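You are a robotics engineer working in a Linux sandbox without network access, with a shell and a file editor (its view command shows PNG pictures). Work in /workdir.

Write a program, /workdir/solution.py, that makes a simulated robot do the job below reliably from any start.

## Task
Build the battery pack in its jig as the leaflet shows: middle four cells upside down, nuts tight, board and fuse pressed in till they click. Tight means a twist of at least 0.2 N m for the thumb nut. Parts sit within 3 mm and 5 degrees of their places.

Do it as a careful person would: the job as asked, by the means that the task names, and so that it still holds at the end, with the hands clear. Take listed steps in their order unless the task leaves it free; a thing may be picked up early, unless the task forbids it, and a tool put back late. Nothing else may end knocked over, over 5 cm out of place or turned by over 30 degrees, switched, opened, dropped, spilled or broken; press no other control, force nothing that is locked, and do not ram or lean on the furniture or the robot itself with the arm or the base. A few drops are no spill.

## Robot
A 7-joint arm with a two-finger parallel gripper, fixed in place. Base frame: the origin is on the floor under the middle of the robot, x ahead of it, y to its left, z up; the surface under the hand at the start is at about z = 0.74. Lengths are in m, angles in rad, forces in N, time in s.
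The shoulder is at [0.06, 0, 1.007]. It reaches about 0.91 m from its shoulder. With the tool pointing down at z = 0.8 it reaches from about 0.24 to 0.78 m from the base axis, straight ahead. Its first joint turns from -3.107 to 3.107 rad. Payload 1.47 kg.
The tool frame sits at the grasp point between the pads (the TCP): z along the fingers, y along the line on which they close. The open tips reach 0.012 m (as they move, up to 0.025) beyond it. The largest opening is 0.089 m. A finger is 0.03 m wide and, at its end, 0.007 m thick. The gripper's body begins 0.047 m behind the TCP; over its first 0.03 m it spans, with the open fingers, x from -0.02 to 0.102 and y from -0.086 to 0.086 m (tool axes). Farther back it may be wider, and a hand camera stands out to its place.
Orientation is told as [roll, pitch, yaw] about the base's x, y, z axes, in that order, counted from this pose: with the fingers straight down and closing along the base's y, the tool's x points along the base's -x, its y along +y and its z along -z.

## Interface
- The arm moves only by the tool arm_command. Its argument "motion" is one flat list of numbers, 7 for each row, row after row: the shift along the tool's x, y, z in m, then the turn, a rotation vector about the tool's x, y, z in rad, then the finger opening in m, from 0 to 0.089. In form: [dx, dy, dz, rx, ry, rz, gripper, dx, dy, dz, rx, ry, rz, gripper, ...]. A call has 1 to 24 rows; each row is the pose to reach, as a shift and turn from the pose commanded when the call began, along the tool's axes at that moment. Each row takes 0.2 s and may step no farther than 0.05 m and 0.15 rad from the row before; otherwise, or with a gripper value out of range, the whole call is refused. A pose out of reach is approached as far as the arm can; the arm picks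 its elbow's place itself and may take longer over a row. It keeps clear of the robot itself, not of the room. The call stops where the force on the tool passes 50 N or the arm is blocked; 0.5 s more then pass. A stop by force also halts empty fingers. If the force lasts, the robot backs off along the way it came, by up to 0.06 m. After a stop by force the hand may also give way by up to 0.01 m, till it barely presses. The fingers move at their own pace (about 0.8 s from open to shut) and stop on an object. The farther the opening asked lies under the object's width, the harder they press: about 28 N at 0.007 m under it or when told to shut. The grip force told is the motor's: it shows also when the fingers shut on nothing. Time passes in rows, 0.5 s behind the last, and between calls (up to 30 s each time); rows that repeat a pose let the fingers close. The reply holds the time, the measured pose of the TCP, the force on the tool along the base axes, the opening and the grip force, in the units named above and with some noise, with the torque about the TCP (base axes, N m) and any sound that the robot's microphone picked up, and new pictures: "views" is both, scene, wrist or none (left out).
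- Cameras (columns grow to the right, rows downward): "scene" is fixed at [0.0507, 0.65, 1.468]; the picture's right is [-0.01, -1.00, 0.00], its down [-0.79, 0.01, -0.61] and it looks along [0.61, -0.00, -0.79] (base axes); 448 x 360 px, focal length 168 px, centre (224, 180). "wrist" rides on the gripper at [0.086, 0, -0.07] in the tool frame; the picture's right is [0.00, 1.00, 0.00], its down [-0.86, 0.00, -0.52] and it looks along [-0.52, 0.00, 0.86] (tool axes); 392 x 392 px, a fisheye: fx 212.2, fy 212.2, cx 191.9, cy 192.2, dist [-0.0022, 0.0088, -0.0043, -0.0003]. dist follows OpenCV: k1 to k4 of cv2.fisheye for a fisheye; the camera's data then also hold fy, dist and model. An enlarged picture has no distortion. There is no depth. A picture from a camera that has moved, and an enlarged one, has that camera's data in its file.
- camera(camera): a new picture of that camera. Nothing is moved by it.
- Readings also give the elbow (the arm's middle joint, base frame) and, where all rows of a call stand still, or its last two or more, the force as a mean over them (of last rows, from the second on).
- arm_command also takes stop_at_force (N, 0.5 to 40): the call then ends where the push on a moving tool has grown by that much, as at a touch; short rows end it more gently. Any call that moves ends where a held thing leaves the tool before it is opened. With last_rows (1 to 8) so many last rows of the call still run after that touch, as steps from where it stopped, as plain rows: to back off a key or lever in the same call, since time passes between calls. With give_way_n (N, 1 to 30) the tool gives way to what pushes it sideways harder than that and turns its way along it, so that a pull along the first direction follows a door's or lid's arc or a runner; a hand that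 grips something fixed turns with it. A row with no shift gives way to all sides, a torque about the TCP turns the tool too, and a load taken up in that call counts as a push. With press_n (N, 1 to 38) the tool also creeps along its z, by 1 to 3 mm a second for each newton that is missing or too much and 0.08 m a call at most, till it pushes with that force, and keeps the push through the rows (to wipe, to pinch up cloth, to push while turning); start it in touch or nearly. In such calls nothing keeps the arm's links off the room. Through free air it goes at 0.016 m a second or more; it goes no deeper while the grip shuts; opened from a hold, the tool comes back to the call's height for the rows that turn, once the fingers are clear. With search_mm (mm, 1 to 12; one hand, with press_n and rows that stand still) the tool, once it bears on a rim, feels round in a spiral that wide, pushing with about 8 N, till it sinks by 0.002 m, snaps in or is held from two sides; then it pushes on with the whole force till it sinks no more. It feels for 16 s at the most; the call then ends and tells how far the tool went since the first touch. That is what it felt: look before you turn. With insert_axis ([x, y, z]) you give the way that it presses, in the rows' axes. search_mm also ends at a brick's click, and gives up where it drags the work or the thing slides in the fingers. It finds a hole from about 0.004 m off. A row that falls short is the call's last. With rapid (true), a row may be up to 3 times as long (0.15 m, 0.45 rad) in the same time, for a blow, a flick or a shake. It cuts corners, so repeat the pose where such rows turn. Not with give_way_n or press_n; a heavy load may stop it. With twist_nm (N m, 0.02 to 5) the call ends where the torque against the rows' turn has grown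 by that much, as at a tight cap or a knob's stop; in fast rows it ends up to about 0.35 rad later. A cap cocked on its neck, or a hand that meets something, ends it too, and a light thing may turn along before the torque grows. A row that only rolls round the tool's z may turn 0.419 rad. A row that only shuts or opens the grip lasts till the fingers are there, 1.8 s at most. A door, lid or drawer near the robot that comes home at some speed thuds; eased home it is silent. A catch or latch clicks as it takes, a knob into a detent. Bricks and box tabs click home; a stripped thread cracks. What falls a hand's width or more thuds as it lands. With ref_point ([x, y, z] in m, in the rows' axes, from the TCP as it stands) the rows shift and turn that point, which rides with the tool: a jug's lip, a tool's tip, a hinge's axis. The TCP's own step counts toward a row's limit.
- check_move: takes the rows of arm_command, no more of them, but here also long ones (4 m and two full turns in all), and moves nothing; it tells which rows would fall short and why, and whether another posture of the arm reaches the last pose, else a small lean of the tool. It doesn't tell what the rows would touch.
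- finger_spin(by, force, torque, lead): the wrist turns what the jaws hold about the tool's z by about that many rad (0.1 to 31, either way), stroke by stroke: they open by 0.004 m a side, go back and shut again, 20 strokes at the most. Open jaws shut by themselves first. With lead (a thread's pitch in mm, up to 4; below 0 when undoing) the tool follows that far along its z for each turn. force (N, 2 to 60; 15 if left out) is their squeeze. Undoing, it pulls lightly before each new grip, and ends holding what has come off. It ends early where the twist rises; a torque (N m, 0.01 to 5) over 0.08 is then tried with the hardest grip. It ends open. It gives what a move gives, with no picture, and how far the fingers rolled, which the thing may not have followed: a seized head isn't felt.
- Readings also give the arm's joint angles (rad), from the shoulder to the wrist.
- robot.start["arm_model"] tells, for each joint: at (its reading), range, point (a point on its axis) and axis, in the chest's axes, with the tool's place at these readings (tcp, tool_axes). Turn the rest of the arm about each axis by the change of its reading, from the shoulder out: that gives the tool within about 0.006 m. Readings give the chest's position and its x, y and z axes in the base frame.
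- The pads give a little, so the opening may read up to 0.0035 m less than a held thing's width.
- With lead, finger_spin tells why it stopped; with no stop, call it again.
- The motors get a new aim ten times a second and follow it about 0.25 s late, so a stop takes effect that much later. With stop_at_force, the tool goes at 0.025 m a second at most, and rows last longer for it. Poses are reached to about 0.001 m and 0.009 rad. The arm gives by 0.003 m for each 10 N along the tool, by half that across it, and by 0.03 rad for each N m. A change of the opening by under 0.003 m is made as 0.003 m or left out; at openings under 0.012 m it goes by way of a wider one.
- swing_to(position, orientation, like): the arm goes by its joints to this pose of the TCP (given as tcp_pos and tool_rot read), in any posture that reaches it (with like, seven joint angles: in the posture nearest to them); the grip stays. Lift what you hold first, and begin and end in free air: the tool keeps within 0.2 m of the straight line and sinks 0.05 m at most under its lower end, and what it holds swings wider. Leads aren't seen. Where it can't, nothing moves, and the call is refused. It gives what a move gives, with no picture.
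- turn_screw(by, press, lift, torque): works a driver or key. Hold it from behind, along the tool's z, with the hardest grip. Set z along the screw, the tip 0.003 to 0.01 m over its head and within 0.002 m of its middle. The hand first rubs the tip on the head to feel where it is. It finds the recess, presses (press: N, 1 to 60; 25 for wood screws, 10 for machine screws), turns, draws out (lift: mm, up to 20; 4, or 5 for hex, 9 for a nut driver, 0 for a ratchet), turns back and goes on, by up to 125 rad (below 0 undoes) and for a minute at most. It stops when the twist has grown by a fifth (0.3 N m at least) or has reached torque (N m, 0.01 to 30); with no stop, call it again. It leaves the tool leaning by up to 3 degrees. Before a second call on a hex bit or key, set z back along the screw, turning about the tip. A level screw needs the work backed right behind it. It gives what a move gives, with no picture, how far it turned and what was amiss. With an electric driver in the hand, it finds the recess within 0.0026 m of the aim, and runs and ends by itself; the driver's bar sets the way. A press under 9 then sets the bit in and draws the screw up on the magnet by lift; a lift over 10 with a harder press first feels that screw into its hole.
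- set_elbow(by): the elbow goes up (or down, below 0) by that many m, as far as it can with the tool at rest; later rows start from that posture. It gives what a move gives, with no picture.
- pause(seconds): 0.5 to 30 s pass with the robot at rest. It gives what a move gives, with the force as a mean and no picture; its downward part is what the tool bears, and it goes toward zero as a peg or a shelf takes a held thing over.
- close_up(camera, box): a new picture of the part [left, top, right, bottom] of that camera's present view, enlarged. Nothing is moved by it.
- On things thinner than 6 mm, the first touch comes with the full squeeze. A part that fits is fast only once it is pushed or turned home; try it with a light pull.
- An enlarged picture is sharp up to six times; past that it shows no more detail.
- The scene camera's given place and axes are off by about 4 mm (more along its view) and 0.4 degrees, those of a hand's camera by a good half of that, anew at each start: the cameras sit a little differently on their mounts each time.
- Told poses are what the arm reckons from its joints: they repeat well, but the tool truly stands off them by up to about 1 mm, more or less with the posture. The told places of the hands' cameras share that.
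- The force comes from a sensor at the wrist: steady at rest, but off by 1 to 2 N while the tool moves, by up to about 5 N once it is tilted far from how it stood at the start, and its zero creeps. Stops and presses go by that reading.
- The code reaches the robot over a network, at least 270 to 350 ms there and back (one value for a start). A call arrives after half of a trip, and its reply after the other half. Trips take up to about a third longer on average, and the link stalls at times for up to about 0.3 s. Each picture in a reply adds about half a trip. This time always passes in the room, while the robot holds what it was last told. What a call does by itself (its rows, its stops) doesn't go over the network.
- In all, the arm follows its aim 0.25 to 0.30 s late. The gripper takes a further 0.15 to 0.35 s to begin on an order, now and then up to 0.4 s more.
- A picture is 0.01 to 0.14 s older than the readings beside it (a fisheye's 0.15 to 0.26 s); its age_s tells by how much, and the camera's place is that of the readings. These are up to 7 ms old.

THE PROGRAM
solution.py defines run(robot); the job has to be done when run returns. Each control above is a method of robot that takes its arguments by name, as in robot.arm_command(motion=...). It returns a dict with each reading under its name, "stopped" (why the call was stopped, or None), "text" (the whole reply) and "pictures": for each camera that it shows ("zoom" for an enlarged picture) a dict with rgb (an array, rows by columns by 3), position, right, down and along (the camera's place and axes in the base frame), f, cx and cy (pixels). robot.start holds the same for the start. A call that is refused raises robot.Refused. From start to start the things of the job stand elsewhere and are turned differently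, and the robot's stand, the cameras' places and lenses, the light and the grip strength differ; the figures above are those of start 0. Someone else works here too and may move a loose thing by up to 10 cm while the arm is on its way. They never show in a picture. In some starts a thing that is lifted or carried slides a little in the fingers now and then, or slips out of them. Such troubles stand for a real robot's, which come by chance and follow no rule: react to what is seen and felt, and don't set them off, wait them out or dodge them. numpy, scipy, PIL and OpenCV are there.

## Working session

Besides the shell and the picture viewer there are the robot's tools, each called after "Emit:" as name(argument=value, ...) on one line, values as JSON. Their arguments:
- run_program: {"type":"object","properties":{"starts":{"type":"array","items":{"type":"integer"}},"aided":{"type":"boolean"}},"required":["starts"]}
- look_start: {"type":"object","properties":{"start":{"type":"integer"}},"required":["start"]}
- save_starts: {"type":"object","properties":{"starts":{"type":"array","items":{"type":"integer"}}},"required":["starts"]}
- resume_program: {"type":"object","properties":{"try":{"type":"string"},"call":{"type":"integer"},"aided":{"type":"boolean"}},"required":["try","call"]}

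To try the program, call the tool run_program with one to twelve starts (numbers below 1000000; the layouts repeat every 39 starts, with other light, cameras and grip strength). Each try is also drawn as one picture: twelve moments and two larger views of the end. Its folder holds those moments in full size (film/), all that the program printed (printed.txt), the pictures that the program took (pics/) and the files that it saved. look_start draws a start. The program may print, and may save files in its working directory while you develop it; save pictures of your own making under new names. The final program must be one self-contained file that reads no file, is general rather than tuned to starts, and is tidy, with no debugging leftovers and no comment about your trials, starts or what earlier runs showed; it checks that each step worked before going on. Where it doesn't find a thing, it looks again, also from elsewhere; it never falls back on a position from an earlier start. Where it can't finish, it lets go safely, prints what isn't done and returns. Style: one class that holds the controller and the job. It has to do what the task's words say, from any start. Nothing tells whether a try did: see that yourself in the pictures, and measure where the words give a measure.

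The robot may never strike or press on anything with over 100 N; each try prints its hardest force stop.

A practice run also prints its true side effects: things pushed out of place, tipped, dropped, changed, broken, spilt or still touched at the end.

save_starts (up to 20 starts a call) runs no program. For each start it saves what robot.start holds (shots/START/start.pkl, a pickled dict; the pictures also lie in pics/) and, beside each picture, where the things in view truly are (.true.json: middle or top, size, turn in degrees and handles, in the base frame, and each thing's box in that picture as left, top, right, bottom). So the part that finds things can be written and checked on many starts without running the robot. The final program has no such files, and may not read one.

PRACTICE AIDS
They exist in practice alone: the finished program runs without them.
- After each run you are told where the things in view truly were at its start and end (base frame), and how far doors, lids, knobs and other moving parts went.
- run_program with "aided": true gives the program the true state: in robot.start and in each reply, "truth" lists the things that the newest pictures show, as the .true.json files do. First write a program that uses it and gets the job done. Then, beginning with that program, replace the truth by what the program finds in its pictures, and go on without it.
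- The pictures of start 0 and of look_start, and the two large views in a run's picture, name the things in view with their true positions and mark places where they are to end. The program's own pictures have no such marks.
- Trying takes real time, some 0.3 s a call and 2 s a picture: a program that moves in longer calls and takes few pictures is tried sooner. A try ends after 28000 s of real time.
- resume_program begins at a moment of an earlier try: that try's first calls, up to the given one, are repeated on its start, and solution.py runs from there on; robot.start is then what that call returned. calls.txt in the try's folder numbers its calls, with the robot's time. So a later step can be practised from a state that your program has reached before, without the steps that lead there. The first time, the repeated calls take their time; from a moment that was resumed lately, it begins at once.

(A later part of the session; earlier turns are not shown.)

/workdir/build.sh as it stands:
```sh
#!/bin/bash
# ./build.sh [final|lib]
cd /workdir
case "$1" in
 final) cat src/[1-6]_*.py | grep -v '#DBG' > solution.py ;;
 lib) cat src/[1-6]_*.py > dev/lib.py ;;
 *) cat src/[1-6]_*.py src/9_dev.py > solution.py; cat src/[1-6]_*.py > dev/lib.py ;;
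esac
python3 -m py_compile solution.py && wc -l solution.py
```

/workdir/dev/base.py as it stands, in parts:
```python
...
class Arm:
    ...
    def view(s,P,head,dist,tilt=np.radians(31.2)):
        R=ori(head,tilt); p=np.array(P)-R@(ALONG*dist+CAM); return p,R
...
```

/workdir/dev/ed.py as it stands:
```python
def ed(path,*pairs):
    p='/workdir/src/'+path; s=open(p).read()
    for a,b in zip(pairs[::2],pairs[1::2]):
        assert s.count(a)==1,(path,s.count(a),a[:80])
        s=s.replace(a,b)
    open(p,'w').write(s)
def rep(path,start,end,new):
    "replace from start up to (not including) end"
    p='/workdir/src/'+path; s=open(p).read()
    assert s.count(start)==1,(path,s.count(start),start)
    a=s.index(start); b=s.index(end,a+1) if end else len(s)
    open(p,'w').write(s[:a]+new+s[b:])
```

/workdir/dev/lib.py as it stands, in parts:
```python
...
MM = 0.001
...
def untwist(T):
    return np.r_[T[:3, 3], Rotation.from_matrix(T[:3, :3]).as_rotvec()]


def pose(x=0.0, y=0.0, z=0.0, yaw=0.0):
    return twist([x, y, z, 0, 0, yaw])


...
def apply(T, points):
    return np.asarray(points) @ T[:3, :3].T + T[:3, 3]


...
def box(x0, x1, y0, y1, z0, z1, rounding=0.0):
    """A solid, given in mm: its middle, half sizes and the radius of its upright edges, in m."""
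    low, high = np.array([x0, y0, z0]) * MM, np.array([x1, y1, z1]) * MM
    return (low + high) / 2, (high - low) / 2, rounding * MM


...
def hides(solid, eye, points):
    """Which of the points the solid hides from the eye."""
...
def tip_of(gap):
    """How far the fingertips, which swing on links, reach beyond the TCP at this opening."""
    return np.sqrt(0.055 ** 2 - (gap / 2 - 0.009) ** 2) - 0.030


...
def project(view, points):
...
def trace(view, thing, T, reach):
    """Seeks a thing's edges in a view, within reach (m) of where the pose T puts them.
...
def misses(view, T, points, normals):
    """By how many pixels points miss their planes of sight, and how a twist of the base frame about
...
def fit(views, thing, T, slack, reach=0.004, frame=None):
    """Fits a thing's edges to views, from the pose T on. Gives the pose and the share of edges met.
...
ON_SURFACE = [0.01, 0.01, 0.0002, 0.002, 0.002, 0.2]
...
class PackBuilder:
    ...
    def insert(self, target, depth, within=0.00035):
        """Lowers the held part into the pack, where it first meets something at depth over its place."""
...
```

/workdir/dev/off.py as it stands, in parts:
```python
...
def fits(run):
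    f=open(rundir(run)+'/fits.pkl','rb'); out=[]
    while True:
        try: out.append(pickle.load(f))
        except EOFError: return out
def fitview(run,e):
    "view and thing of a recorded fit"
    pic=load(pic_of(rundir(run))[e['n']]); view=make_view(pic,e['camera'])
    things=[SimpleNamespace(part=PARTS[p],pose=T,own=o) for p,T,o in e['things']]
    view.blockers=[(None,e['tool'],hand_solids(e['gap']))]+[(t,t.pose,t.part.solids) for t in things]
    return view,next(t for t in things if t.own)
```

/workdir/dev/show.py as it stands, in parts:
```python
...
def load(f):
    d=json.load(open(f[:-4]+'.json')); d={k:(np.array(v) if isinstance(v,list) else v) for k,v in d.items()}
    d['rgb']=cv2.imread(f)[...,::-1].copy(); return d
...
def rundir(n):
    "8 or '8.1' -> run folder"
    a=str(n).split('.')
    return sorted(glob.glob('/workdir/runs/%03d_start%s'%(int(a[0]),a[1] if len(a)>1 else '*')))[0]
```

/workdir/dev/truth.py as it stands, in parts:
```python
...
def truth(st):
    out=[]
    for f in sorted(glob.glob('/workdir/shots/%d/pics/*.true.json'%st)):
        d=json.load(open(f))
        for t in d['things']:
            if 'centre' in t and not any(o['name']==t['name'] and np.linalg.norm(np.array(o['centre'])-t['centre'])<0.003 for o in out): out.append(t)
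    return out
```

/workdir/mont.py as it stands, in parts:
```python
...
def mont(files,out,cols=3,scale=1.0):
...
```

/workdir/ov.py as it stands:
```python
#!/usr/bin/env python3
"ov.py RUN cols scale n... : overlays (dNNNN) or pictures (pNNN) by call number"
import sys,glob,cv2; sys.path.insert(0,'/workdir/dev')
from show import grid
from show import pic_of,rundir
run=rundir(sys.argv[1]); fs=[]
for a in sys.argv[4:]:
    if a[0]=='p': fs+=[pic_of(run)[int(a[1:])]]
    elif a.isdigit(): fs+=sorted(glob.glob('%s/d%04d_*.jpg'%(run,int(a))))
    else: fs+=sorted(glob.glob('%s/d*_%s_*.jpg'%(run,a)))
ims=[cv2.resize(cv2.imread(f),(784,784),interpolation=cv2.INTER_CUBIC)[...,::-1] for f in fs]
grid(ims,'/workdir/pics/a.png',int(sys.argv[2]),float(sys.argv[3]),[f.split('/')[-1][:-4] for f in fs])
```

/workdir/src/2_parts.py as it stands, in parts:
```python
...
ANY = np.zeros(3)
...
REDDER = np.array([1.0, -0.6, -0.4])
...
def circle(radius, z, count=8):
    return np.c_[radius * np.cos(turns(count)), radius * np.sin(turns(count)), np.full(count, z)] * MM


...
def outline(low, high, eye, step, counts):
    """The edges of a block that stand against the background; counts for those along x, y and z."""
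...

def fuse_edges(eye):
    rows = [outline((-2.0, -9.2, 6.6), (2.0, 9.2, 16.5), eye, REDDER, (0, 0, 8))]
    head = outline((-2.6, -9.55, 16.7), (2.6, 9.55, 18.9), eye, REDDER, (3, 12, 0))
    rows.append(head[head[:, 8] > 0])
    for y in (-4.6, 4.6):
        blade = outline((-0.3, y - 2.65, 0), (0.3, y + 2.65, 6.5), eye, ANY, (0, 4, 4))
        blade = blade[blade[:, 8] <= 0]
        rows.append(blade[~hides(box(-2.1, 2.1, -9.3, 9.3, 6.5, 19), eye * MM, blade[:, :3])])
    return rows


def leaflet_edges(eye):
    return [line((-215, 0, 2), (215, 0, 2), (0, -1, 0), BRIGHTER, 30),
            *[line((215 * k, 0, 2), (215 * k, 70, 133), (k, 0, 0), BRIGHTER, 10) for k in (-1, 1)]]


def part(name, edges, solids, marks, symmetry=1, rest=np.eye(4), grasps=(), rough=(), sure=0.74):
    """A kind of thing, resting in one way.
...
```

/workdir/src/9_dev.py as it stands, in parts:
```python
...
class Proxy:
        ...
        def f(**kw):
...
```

View /workdir/pics/a.png

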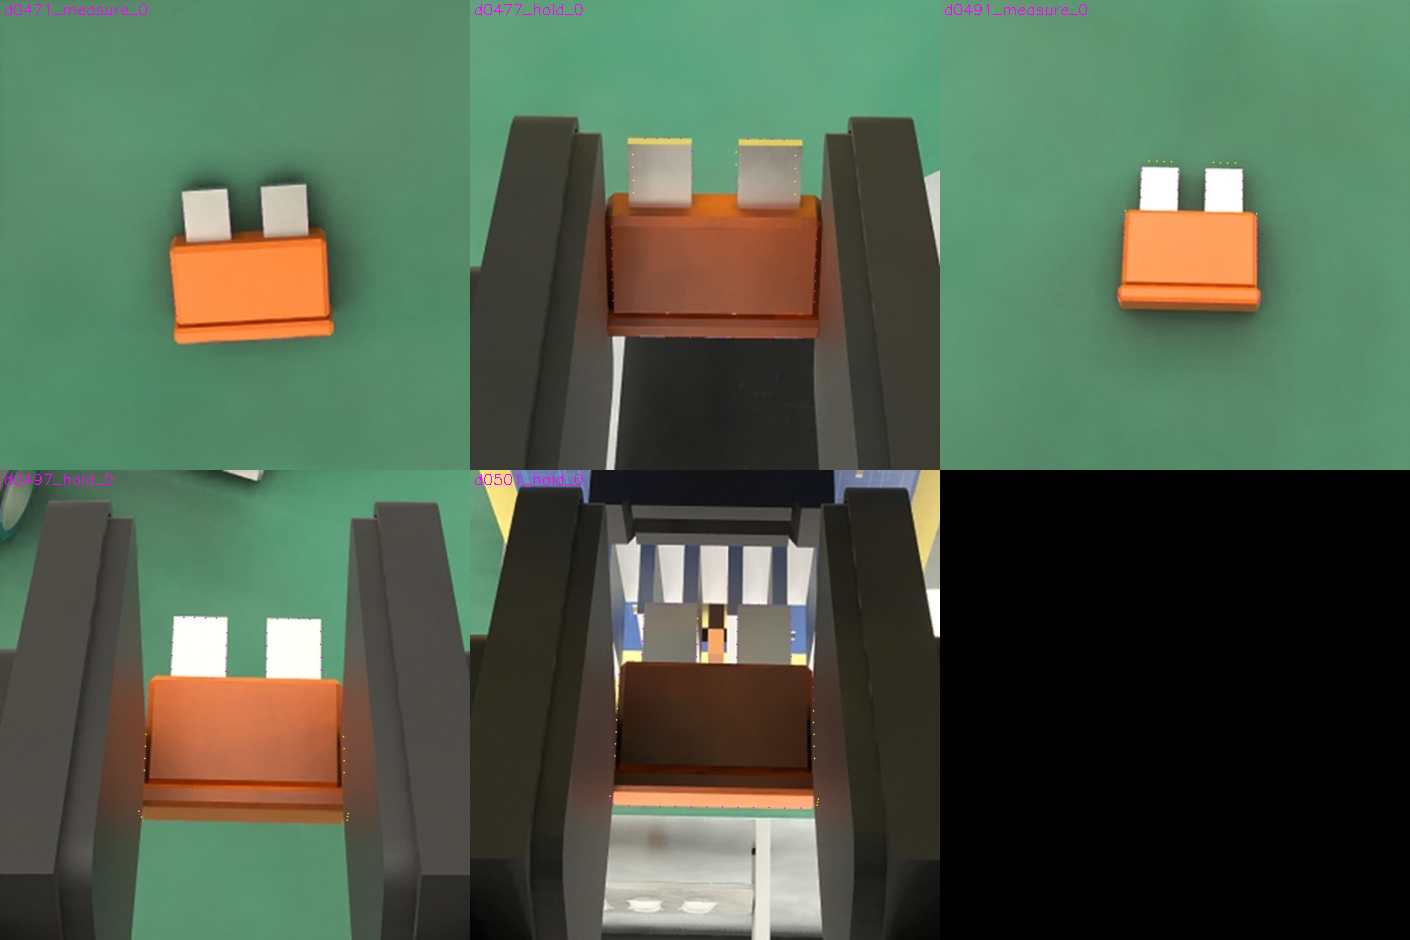

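```bash
cd /workdir; python3 - <<'E'
import sys; sys.path.insert(0,'dev')
from ed import *
rep('2_parts.py','def fuse_edges','def leaflet_edges','''def fuse_edges(eye):
    body = outline((-1.95, -9.15, 6.6), (1.95, 9.15, 16.5), eye, REDDER, (0, 10, 6))
    head = outline((-2.3, -9.4, 16.7), (2.3, 9.4, 18.8), eye, REDDER, (0, 6, 0))
    rows = [body[body[:, 8] <= 0], head[head[:, 8] > 0]]
    for y in (-4.6, 4.6):
        blade = outline((-0.3, y - 2.65, 0), (0.3, y + 2.65, 6.5), eye, ANY, (0, 5, 3))
        blade = blade[blade[:, 8] <= 0]
        rows.append(blade[~hides(box(-2.1, 2.1, -9.3, 9.3, 6.5, 19), eye * MM, blade[:, :3])])
    return rows


''')
E
./build.sh lib >/dev/null; cat > dev/t10.py <<'E'
from off import *
F={e['n']:e for e in fits(13)}
def over(view,t,T,crop=None):
    im=cv2.resize((view.image*255).astype(np.uint8),None,fx=3,fy=3,interpolation=cv2.INTER_CUBIC)
    local,normals,found=trace(view,t,T,0.0005); miss=misses(view,T,local,normals)[0]
    for (u,v),ok in zip(project(view,apply(T,local)),found&(np.abs(miss)<0.6+view.f[0]/1000)):
        cv2.circle(im,(int(u*3+1.5),int(v*3+1.5)),3,(0,0,255) if ok else (255,255,0),-1)
    c=(project(view,apply(T,[[0,0,0.01]]))[0]*3).astype(int); r=330
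    return im[max(c[1]-r,0):c[1]+r,max(c[0]-r,0):c[0]+r]
ims=[]; Tm=None
for n in (471,477,491,497,501):
    e=F[n]; view,t=fitview(13,e)
    if e['tag']=='measure':
        T,sh=max((fit([view],t,e['before'],ON_SURFACE,r) for r in (0.003,0.007)),key=lambda r:r[1]); corr=inv(e['T'])@T; inhand=None
    else:
        pinch=e['tool']@pose(z=tip_of(e['gap'])-0.006)
        T0=e['before']@corr if inhand is None else e['tool']@inhand
        if inhand is None: inhand=inv(e['tool'])@T0
        T,sh=fit([view],t,T0,[0.0005,0.0003,0.0005,0.003,0.006,0.004],0.002,pinch)
        print('  hold change in fuse frame',untwist(inv(T0)@T)*1000)
    print(n,sh,untwist(inv(e['T'])@T)*1000,apply(T,t.part.corners.mean(0))*1000)
    ims.append(over(view,t,T))
mont(ims,'/workdir/pics/a.png',3,0.75)
E
cd dev; python3 t10.py
```

```text
471 0.88 [-0.023  0.008  0.134  1.882 -0.141 -0.08 ] [455.232 148.014 742.111]
  hold change in fuse frame [ 0.052  0.098 -0.172  0.291 -0.446  0.109]
477 0.58 [ -6.927   0.114  -2.909   0.259 137.606  -7.386] [454.9   147.908 877.739]
491 0.96 [ 0.031 -0.005  0.869 -0.152  0.003  0.006] [603.231 286.478 742.106]
  hold change in fuse frame [ 0.085  0.171  0.37   0.531 -0.751  0.091]
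497 0.8 [  0.233  -0.086  -0.11  -12.145 -13.348  -5.281] [603.211 286.66  877.522]
  hold change in fuse frame [ 0.099  0.184  0.365  0.486 -0.762  0.128]
501 0.68 [  0.248  -0.096  -0.149 -12.427 -13.404  -5.185] [414.215 363.837 863.477]
```

View /workdir/pics/a.png

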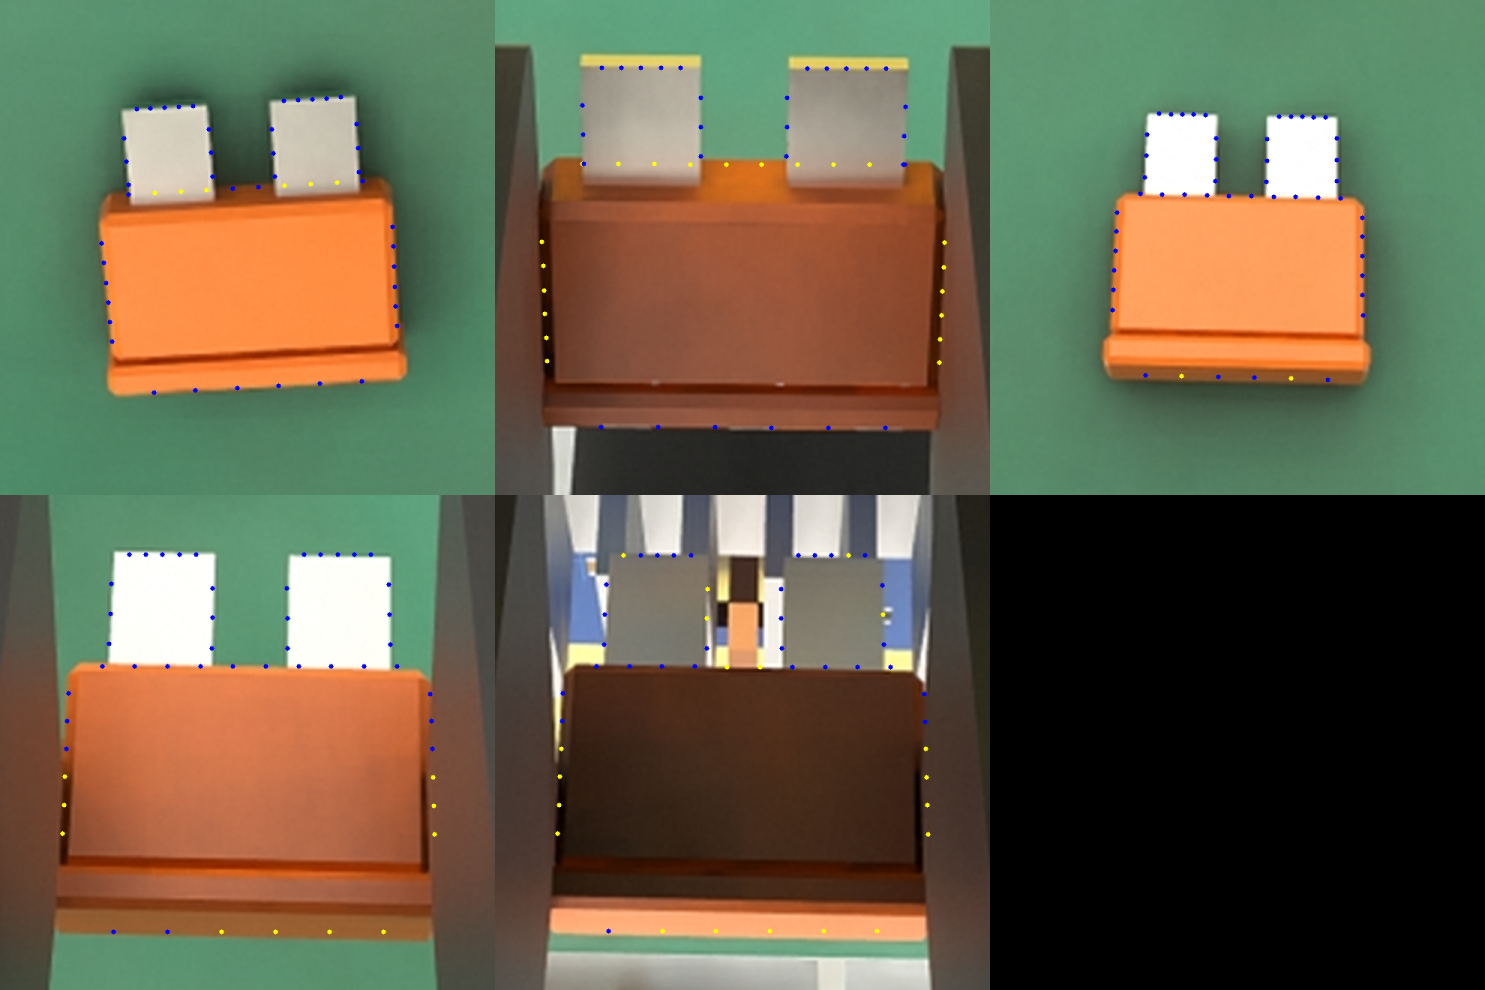

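```bash
cd /workdir; grep -n "step 17" -A22 runs/012_start0/printed.txt | cut -c1-520; grep -n "finger_spin" -B4 -A5 runs/012_start0/log.txt | cut -c1-330 | tail -22; ls runs/013_start0 | grep -v "^d0\|state"
```

```text
10:== step 17 nut 1 call 441 t 799.4 cpu 4
11-   insert thumb nut drop 0.0 short 0.0002
12-t: 832.2
13-tcp_pos: [0.3277, 0.4505, 0.8656]
14-tool_rot: [-0.002, -0.002, 2.082]
15-contact_force: [-1.3, -1.3, 5.1]
16-ft_torque: [0.06, 0.03, 0.02]
17-finger_gap: 0.0261
18-gripper_force: 27.1
19-joint angles: [1.178, 0.297, -0.154, 1.972, 0.059, 0.874, 2.051]
20-elbow: [0.1191, 0.122, 1.2721]
21-joints allow a turn about the tool's z of: [1.047, -5.76]
22-chest position: [-0.0003, -0.0002, 1.0071]
23-chest axes: [[1.0, 0.0, 0.0001], [0.0, 1.0, 0.0001], [-0.0001, -0.0001, 1.0]]
24-  [460] finger_spin [0.3282, 0.4504, 0.8633] F [-0.3, -0.8, 0.6] gap 0.0386 {'fingers rolled': 16.406, 'strokes': 6}
25-t: 894.0
26-tcp_pos: [0.3282, 0.4504, 0.8633]
27-tool_rot: [0.0, -0.012, 1.382]
28-contact_force: [-0.3, -0.8, 0.6]
29-mean force: [-0.2, -0.78, 0.64]
30-ft_torque: [0.13, -0.05, 0.0]
31-finger_gap: 0.0386
32-gripper_force: 0.1
78-456 arm_command {'rows': 4, 'last': [0.0, 0.0, 0.0, -0.0, -0.0, 0.0, 0.018]} -> {'t': 826.3, 'tcp_pos': [0.3276, 0.4508, 0.8779], 'tool_rot': [0.0, -0.004, -2.094], 'contact_force': [-0.4, -0.7, 0.3], 'finger_gap': 0.0261, 'gripper_force': 27.4, 'joint angles': [0.962, 0.279, 0.079, 1.953, -0.026, 0.913, 0.007]}
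79-457 arm_command {'rows': 4, 'last': [-0.0001, 0.0001, 0.0, 0.0, -0.0, 0.0, 0.018]} -> {'t': 828.0, 'tcp_pos': [0.3277, 0.4506, 0.878], 'tool_rot': [0.0, -0.004, -2.096], 'contact_force': [-0.6, -1.0, 0.3], 'finger_gap': 0.0261, 'gripper_force': 27.3, 'joint angles': [0.96, 0.279, 0.08, 1.955, -0.026, 0.913, 0.007]}
80-458 arm_command {'stop_at_force': 6, 'rows': 4, 'last': [0.0, 0.0, 0.01, 0.0, -0.0, 0.0, 0.018]} -> {'t': 829.7, 'tcp_pos': [0.328, 0.4501, 0.8684], 'tool_rot': [0.0, -0.004, -2.096], 'contact_force': [-0.2, -1.0, 0.5], 'finger_gap': 0.0261, 'gripper_force': 27.2, 'joint angles': [0.96, 0.291, 0.08, 1.965, -0.03, 0.888, 0.009
81-459 arm_command {'press_n': 5, 'twist_nm': 0.15, 'rows': 7, 'last': [0.0, -0.0, 0.0, 0.0, 0.0, 2.1, 0.018]} -> {'t': 832.2, 'tcp_pos': [0.3277, 0.4505, 0.8656], 'tool_rot': [-0.002, -0.002, 2.082], 'contact_force': [-1.3, -1.3, 5.1], 'finger_gap': 0.0261, 'gripper_force': 27.1, 'joint angles': [1.178, 0.297, -0.154, 1.972, 0.
82:460 finger_spin {'by': 31, 'lead': 1.0, 'torque': 0.35} -> {'t': 894.0, 'tcp_pos': [0.3282, 0.4504, 0.8633], 'tool_rot': [0.0, -0.012, 1.382], 'contact_force': [-0.3, -0.8, 0.6], 'mean force': [-0.2, -0.78, 0.64], 'finger_gap': 0.0386, 'gripper_force': 0.1, 'joint angles': [1.019, 0.291, 0.014, 1.986, 0.0, 0.853, 2.793], 'fin
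83:461 finger_spin {'by': 31, 'lead': 1.0, 'torque': 0.35} -> {'t': 956.7, 'tcp_pos': [0.3271, 0.4502, 0.8606], 'tool_rot': [-0.018, -0.014, 1.375], 'contact_force': [-0.2, -0.7, 1.2], 'mean force': [-0.25, -0.72, 1.14], 'finger_gap': 0.0386, 'gripper_force': 0.0, 'joint angles': [0.981, 0.29, 0.063, 1.998, -0.04, 0.836, 2.833],
84:462 finger_spin {'by': 31, 'lead': 1.0, 'torque': 0.35} -> {'stopped': 'the twist at the wrist rose to the torque asked for', 't': 991.1, 'tcp_pos': [0.3271, 0.4497, 0.8596], 'tool_rot': [0.012, 0.011, -1.918], 'contact_force': [-0.2, -0.8, 1.2], 'mean force': [-0.04, -0.85, 1.07], 'finger_gap': 0.0398, 'gripper_force': 0.0, 
85-463 arm_command {'rows': 1, 'last': [-0.0, 0.0, 0.0, -0.0, -0.0, 0.0, 0.018]} -> {'t': 993.3, 'tcp_pos': [0.3272, 0.4497, 0.8596], 'tool_rot': [0.012, 0.011, -1.918], 'contact_force': [0.0, -0.9, 1.2], 'mean force': [-0.02, -0.86, 1.17], 'finger_gap': 0.0254, 'gripper_force': 27.8, 'joint angles': [0.597, 0.326, 0.471, 1.991,
86-464 arm_command {'twist_nm': 0.3, 'rows': 14, 'last': [-0.0, 0.0, 0.0, 0.0, 0.0, 0.42, 0.018]} -> {'stopped': 'stopped in row 3: the torque grew by the amount asked; the commanded pose is now the measured one', 't': 994.7, 'tcp_pos': [0.3272, 0.4498, 0.8596], 'tool_rot': [0.011, 0.01, -1.936], 'contact_force': [0.1, -0.6, 1.3
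87-465 arm_command {'rows': 1, 'last': [0.0, 0.0, 0.0, -0.0, -0.0, -0.0, 0.032]} -> {'t': 996.2, 'tcp_pos': [0.3272, 0.4498, 0.8596], 'tool_rot': [0.011, 0.01, -1.936], 'contact_force': [-0.1, -0.5, 1.1], 'mean force': [-0.03, -0.54, 1.21], 'finger_gap': 0.0316, 'gripper_force': 0.1, 'joint angles': [0.599, 0.328, 0.469, 1.99, -
88-466 arm_command {'rows': 2, 'last': [0.0002, 0.0002, -0.02, -0.0, -0.0, -0.0, 0.032]} -> {'t': 997.5, 'tcp_pos': [0.3272, 0.4494, 0.8798], 'tool_rot': [0.011, 0.01, -1.936], 'contact_force': [-0.2, -0.8, 1.2], 'finger_gap': 0.0316, 'gripper_force': 0.1, 'joint angles': [0.592, 0.293, 0.48, 1.97, -0.183, 0.904, -0.04]}
89-467 arm_command {'rows': 2, 'last': [0.0004, 0.0004, -0.04, -0.0, -0.0, -0.0, 0.05]} -> {'t': 999.0, 'tcp_pos': [0.3269, 0.4498, 0.9203], 'tool_rot': [0.011, 0.01, -1.936], 'contact_force': [-0.3, -1.0, 1.6], 'finger_gap': 0.0495, 'gripper_force': 0.1, 'joint angles': [0.581, 0.237, 0.494, 1.918, -0.143, 1.005, -0.068]}
calls.txt
film
film.png
fits.pkl
fits.txt
log.txt
pics
printed.txt
solution.py
truth.pkl
```

```bash
cd /workdir; grep -h "sits" runs/009_start0/fits.txt runs/010_start0/fits.txt runs/011_start0/fits.txt runs/012_start0/fits.txt | cut -c1-150 | head -40; grep -h "insert" runs/009_start0/printed.txt runs/010_start0/printed.txt runs/011_start0/printed.txt | sort | uniq -c
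```

```text
  [163] sits lying cell share 0.68 change [ 0.1 -0.2 -0.2] [-0.  0.  0.] at [0.3957 0.3999 0.7888] | vs round cell [-0.3 -0.1 -0.2] tilt 180
  [203] sits lying cell share 0.69 change [-0.4 -0.1 -0. ] [-0.  0.  0.] at [0.3775 0.3823 0.7889] | vs round cell [-0.5  0.3 -0.1] tilt 180
  [242] sits lying cell share 0.69 change [-0.1 -0.   0.1] [-0.  0. -0.] at [0.4132 0.3823 0.789 ] | vs round cell [0.2 0.3 0. ] tilt 180
  [282] sits lying cell share 0.71 change [-0.4  0.1  0.2] [-0.  0.  0.] at [0.3951 0.3648 0.7891] | vs round cell [-0.9 -0.2  0.1] tilt 180
  [301] sits cell share 0.86 change [-0.4  0.5  0. ] [-0.1 -0.  -0. ] at [0.4306 0.3652 0.789 ] | vs round cell [-0.4  0.2 -0. ] tilt 0
  [320] sits cell share 0.88 change [-0.1  0.1  0.1] [-0. -0. -0.] at [0.4131 0.3472 0.7891] | vs round cell [0.1 0.2 0.1] tilt 0
  [339] sits cell share 1.00 change [-0.1  0.1  0.2] [-0. -0. -0.] at [0.4485 0.3471 0.7891] | vs round cell [-0.5  0.1  0.1] tilt 0
  [358] sits cell share 0.80 change [-0.6  0.5  0.1] [-0.1 -0.1 -0. ] at [0.4303 0.3299 0.7891] | vs round cell [-0.7  0.9  0.1] tilt 0
  [379] sits upper cell holder share 0.80 change [-0.2  0.2  0.2] [-0. -0.  0.] at [0.3953 0.3825 0.8182] | vs upper cell h [-0.7  0.5 -0.8] tilt 0
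  [400] sits long copper strip share 1.00 change [ 0.  -0.2 -0.4] [0. 0. 0.] at [0.3779 0.3999 0.8338] | vs long copper  [-0.1 -0.1 -0.2] tilt 0
  [419] sits short copper strip share 0.74 change [0.1 0.3 0. ] [-0. -0. -0.] at [0.4311 0.3473 0.8342] | vs short copper [0.1 0.3 0.2] tilt 4
  [441] sits clamp lid share 1.00 change [-0.1  0.3  0.2] [0.  0.  0.1] at [0.3954 0.3827 0.8286] | vs clamp lid [-0.6  0.7 -0.4] tilt 0
  [468] sits thumb nut share 0.93 change [-0.4  0.2 -0.2] [ 0. -0.  0.] at [0.3273 0.4505 0.8385]
      1    insert cell drop 0.0 short 0.0012
      1    insert cell drop 0.0 short 0.0022
      1    insert cell drop 0.012 short 0.0002
      2    insert cell drop 0.012 short 0.0003
      1    insert cell drop 0.012 short 0.0005
      1    insert cell drop 0.012 short 0.0006
      1    insert cell drop 0.014 short 0.0003
      1    insert long copper strip drop 0.0 short 0.0034
      1    insert long copper strip drop 0.0 short 0.0036
      1    insert long copper strip drop 0.0 short 0.0037
      2    insert long copper strip drop 0.0 short 0.0038
      1    insert long copper strip drop 0.0 short 0.0039
      8    insert long copper strip drop 0.0 short 0.004
      1    insert long copper strip drop 0.0 short 0.0041
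      2    insert lying cell drop 0.0 short 0.0008
      1    insert lying cell drop 0.011 short 0.0002
      1    insert lying cell drop 0.011 short 0.0003
      1    insert upper cell holder drop 0.0 short 0.0014grep: runs/009_start0/fits.txt: No such file or directory
grep: runs/010_start0/fits.txt: No such file or directory
```

```bash
cd /workdir; cat > dev/t11.py <<'E'
from off import *
for run in (12,13):
    f=open(rundir(run)+'/truth.pkl','rb'); last=None
    while True:
        try: n,tr=pickle.load(f)
        except EOFError: break
        tr=tr['things'] if isinstance(tr,dict) else tr
        s=[(t['name'][:6],t.get('centre'),t.get('tilt'),t.get('size')) for t in tr if 'strip' in t['name']]
        if s!=last and s and n>398: print(run,n,s)
        last=s or last
E
cd dev; python3 t11.py | cut -c1-220 | head -30; cd ..; ./ov.py 13 2 0.9 399 419
```

```text
12 400 [('long c', [0.378, 0.4, 0.834], 0, [0.096, 0.048, 0.02]), ('short ', [0.393, 0.2, 0.75], 0, [0.046, 0.048, 0.02])]
12 410 [('long c', [0.378, 0.4, 0.834], 0, [0.096, 0.048, 0.02]), ('short ', [0.393, 0.2, 0.885], 0, [0.046, 0.048, 0.02])]
12 413 [('long c', [0.378, 0.4, 0.834], 0, [0.096, 0.048, 0.02]), ('short ', [0.431, 0.347, 0.845], 0, [0.046, 0.048, 0.02])]
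12 419 [('long c', [0.378, 0.4, 0.834], 0, [0.096, 0.048, 0.02]), ('short ', [0.431, 0.347, 0.834], 4, [0.046, 0.048, 0.02])]
12 441 [('long c', [0.378, 0.4, 0.834], 0, [0.096, 0.048, 0.02]), ('short ', [0.431, 0.347, 0.834], 3, [0.046, 0.048, 0.02])]
12 468 [('long c', [0.378, 0.4, 0.834], 0, [0.096, 0.048, 0.02]), ('short ', [0.43, 0.347, 0.834], 3, [0.046, 0.048, 0.02])]
13 399 [('long c', [0.378, 0.401, 0.834], 0, [0.096, 0.048, 0.02]), ('short ', [0.393, 0.2, 0.75], 0, [0.046, 0.048, 0.02])]
13 409 [('long c', [0.378, 0.401, 0.834], 0, [0.096, 0.048, 0.02]), ('short ', [0.393, 0.2, 0.885], 0, [0.046, 0.048, 0.02])]
13 412 [('long c', [0.378, 0.401, 0.834], 0, [0.096, 0.048, 0.02]), ('short ', [0.43, 0.348, 0.845], 0, [0.046, 0.048, 0.02])]
13 419 [('long c', [0.378, 0.401, 0.834], 0, [0.096, 0.048, 0.02]), ('short ', [0.43, 0.348, 0.834], 4, [0.046, 0.048, 0.02])]
13 438 [('long c', [0.378, 0.401, 0.834], 0, [0.096, 0.048, 0.02]), ('short ', [0.43, 0.347, 0.834], 3, [0.046, 0.048, 0.02])]
13 467 [('long c', [0.378, 0.401, 0.834], 0, [0.096, 0.048, 0.02]), ('short ', [0.431, 0.348, 0.834], 3, [0.046, 0.048, 0.02])]
13 510 [('long c', [0.378, 0.401, 0.834], 0, [0.096, 0.048, 0.02]), ('short ', [0.43, 0.348, 0.834], 3, [0.046, 0.048, 0.02])]
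13 518 [('long c', [0.378, 0.401, 0.834], 0, [0.096, 0.048, 0.02]), ('short ', [0.431, 0.348, 0.834], 3, [0.046, 0.048, 0.02])]
```

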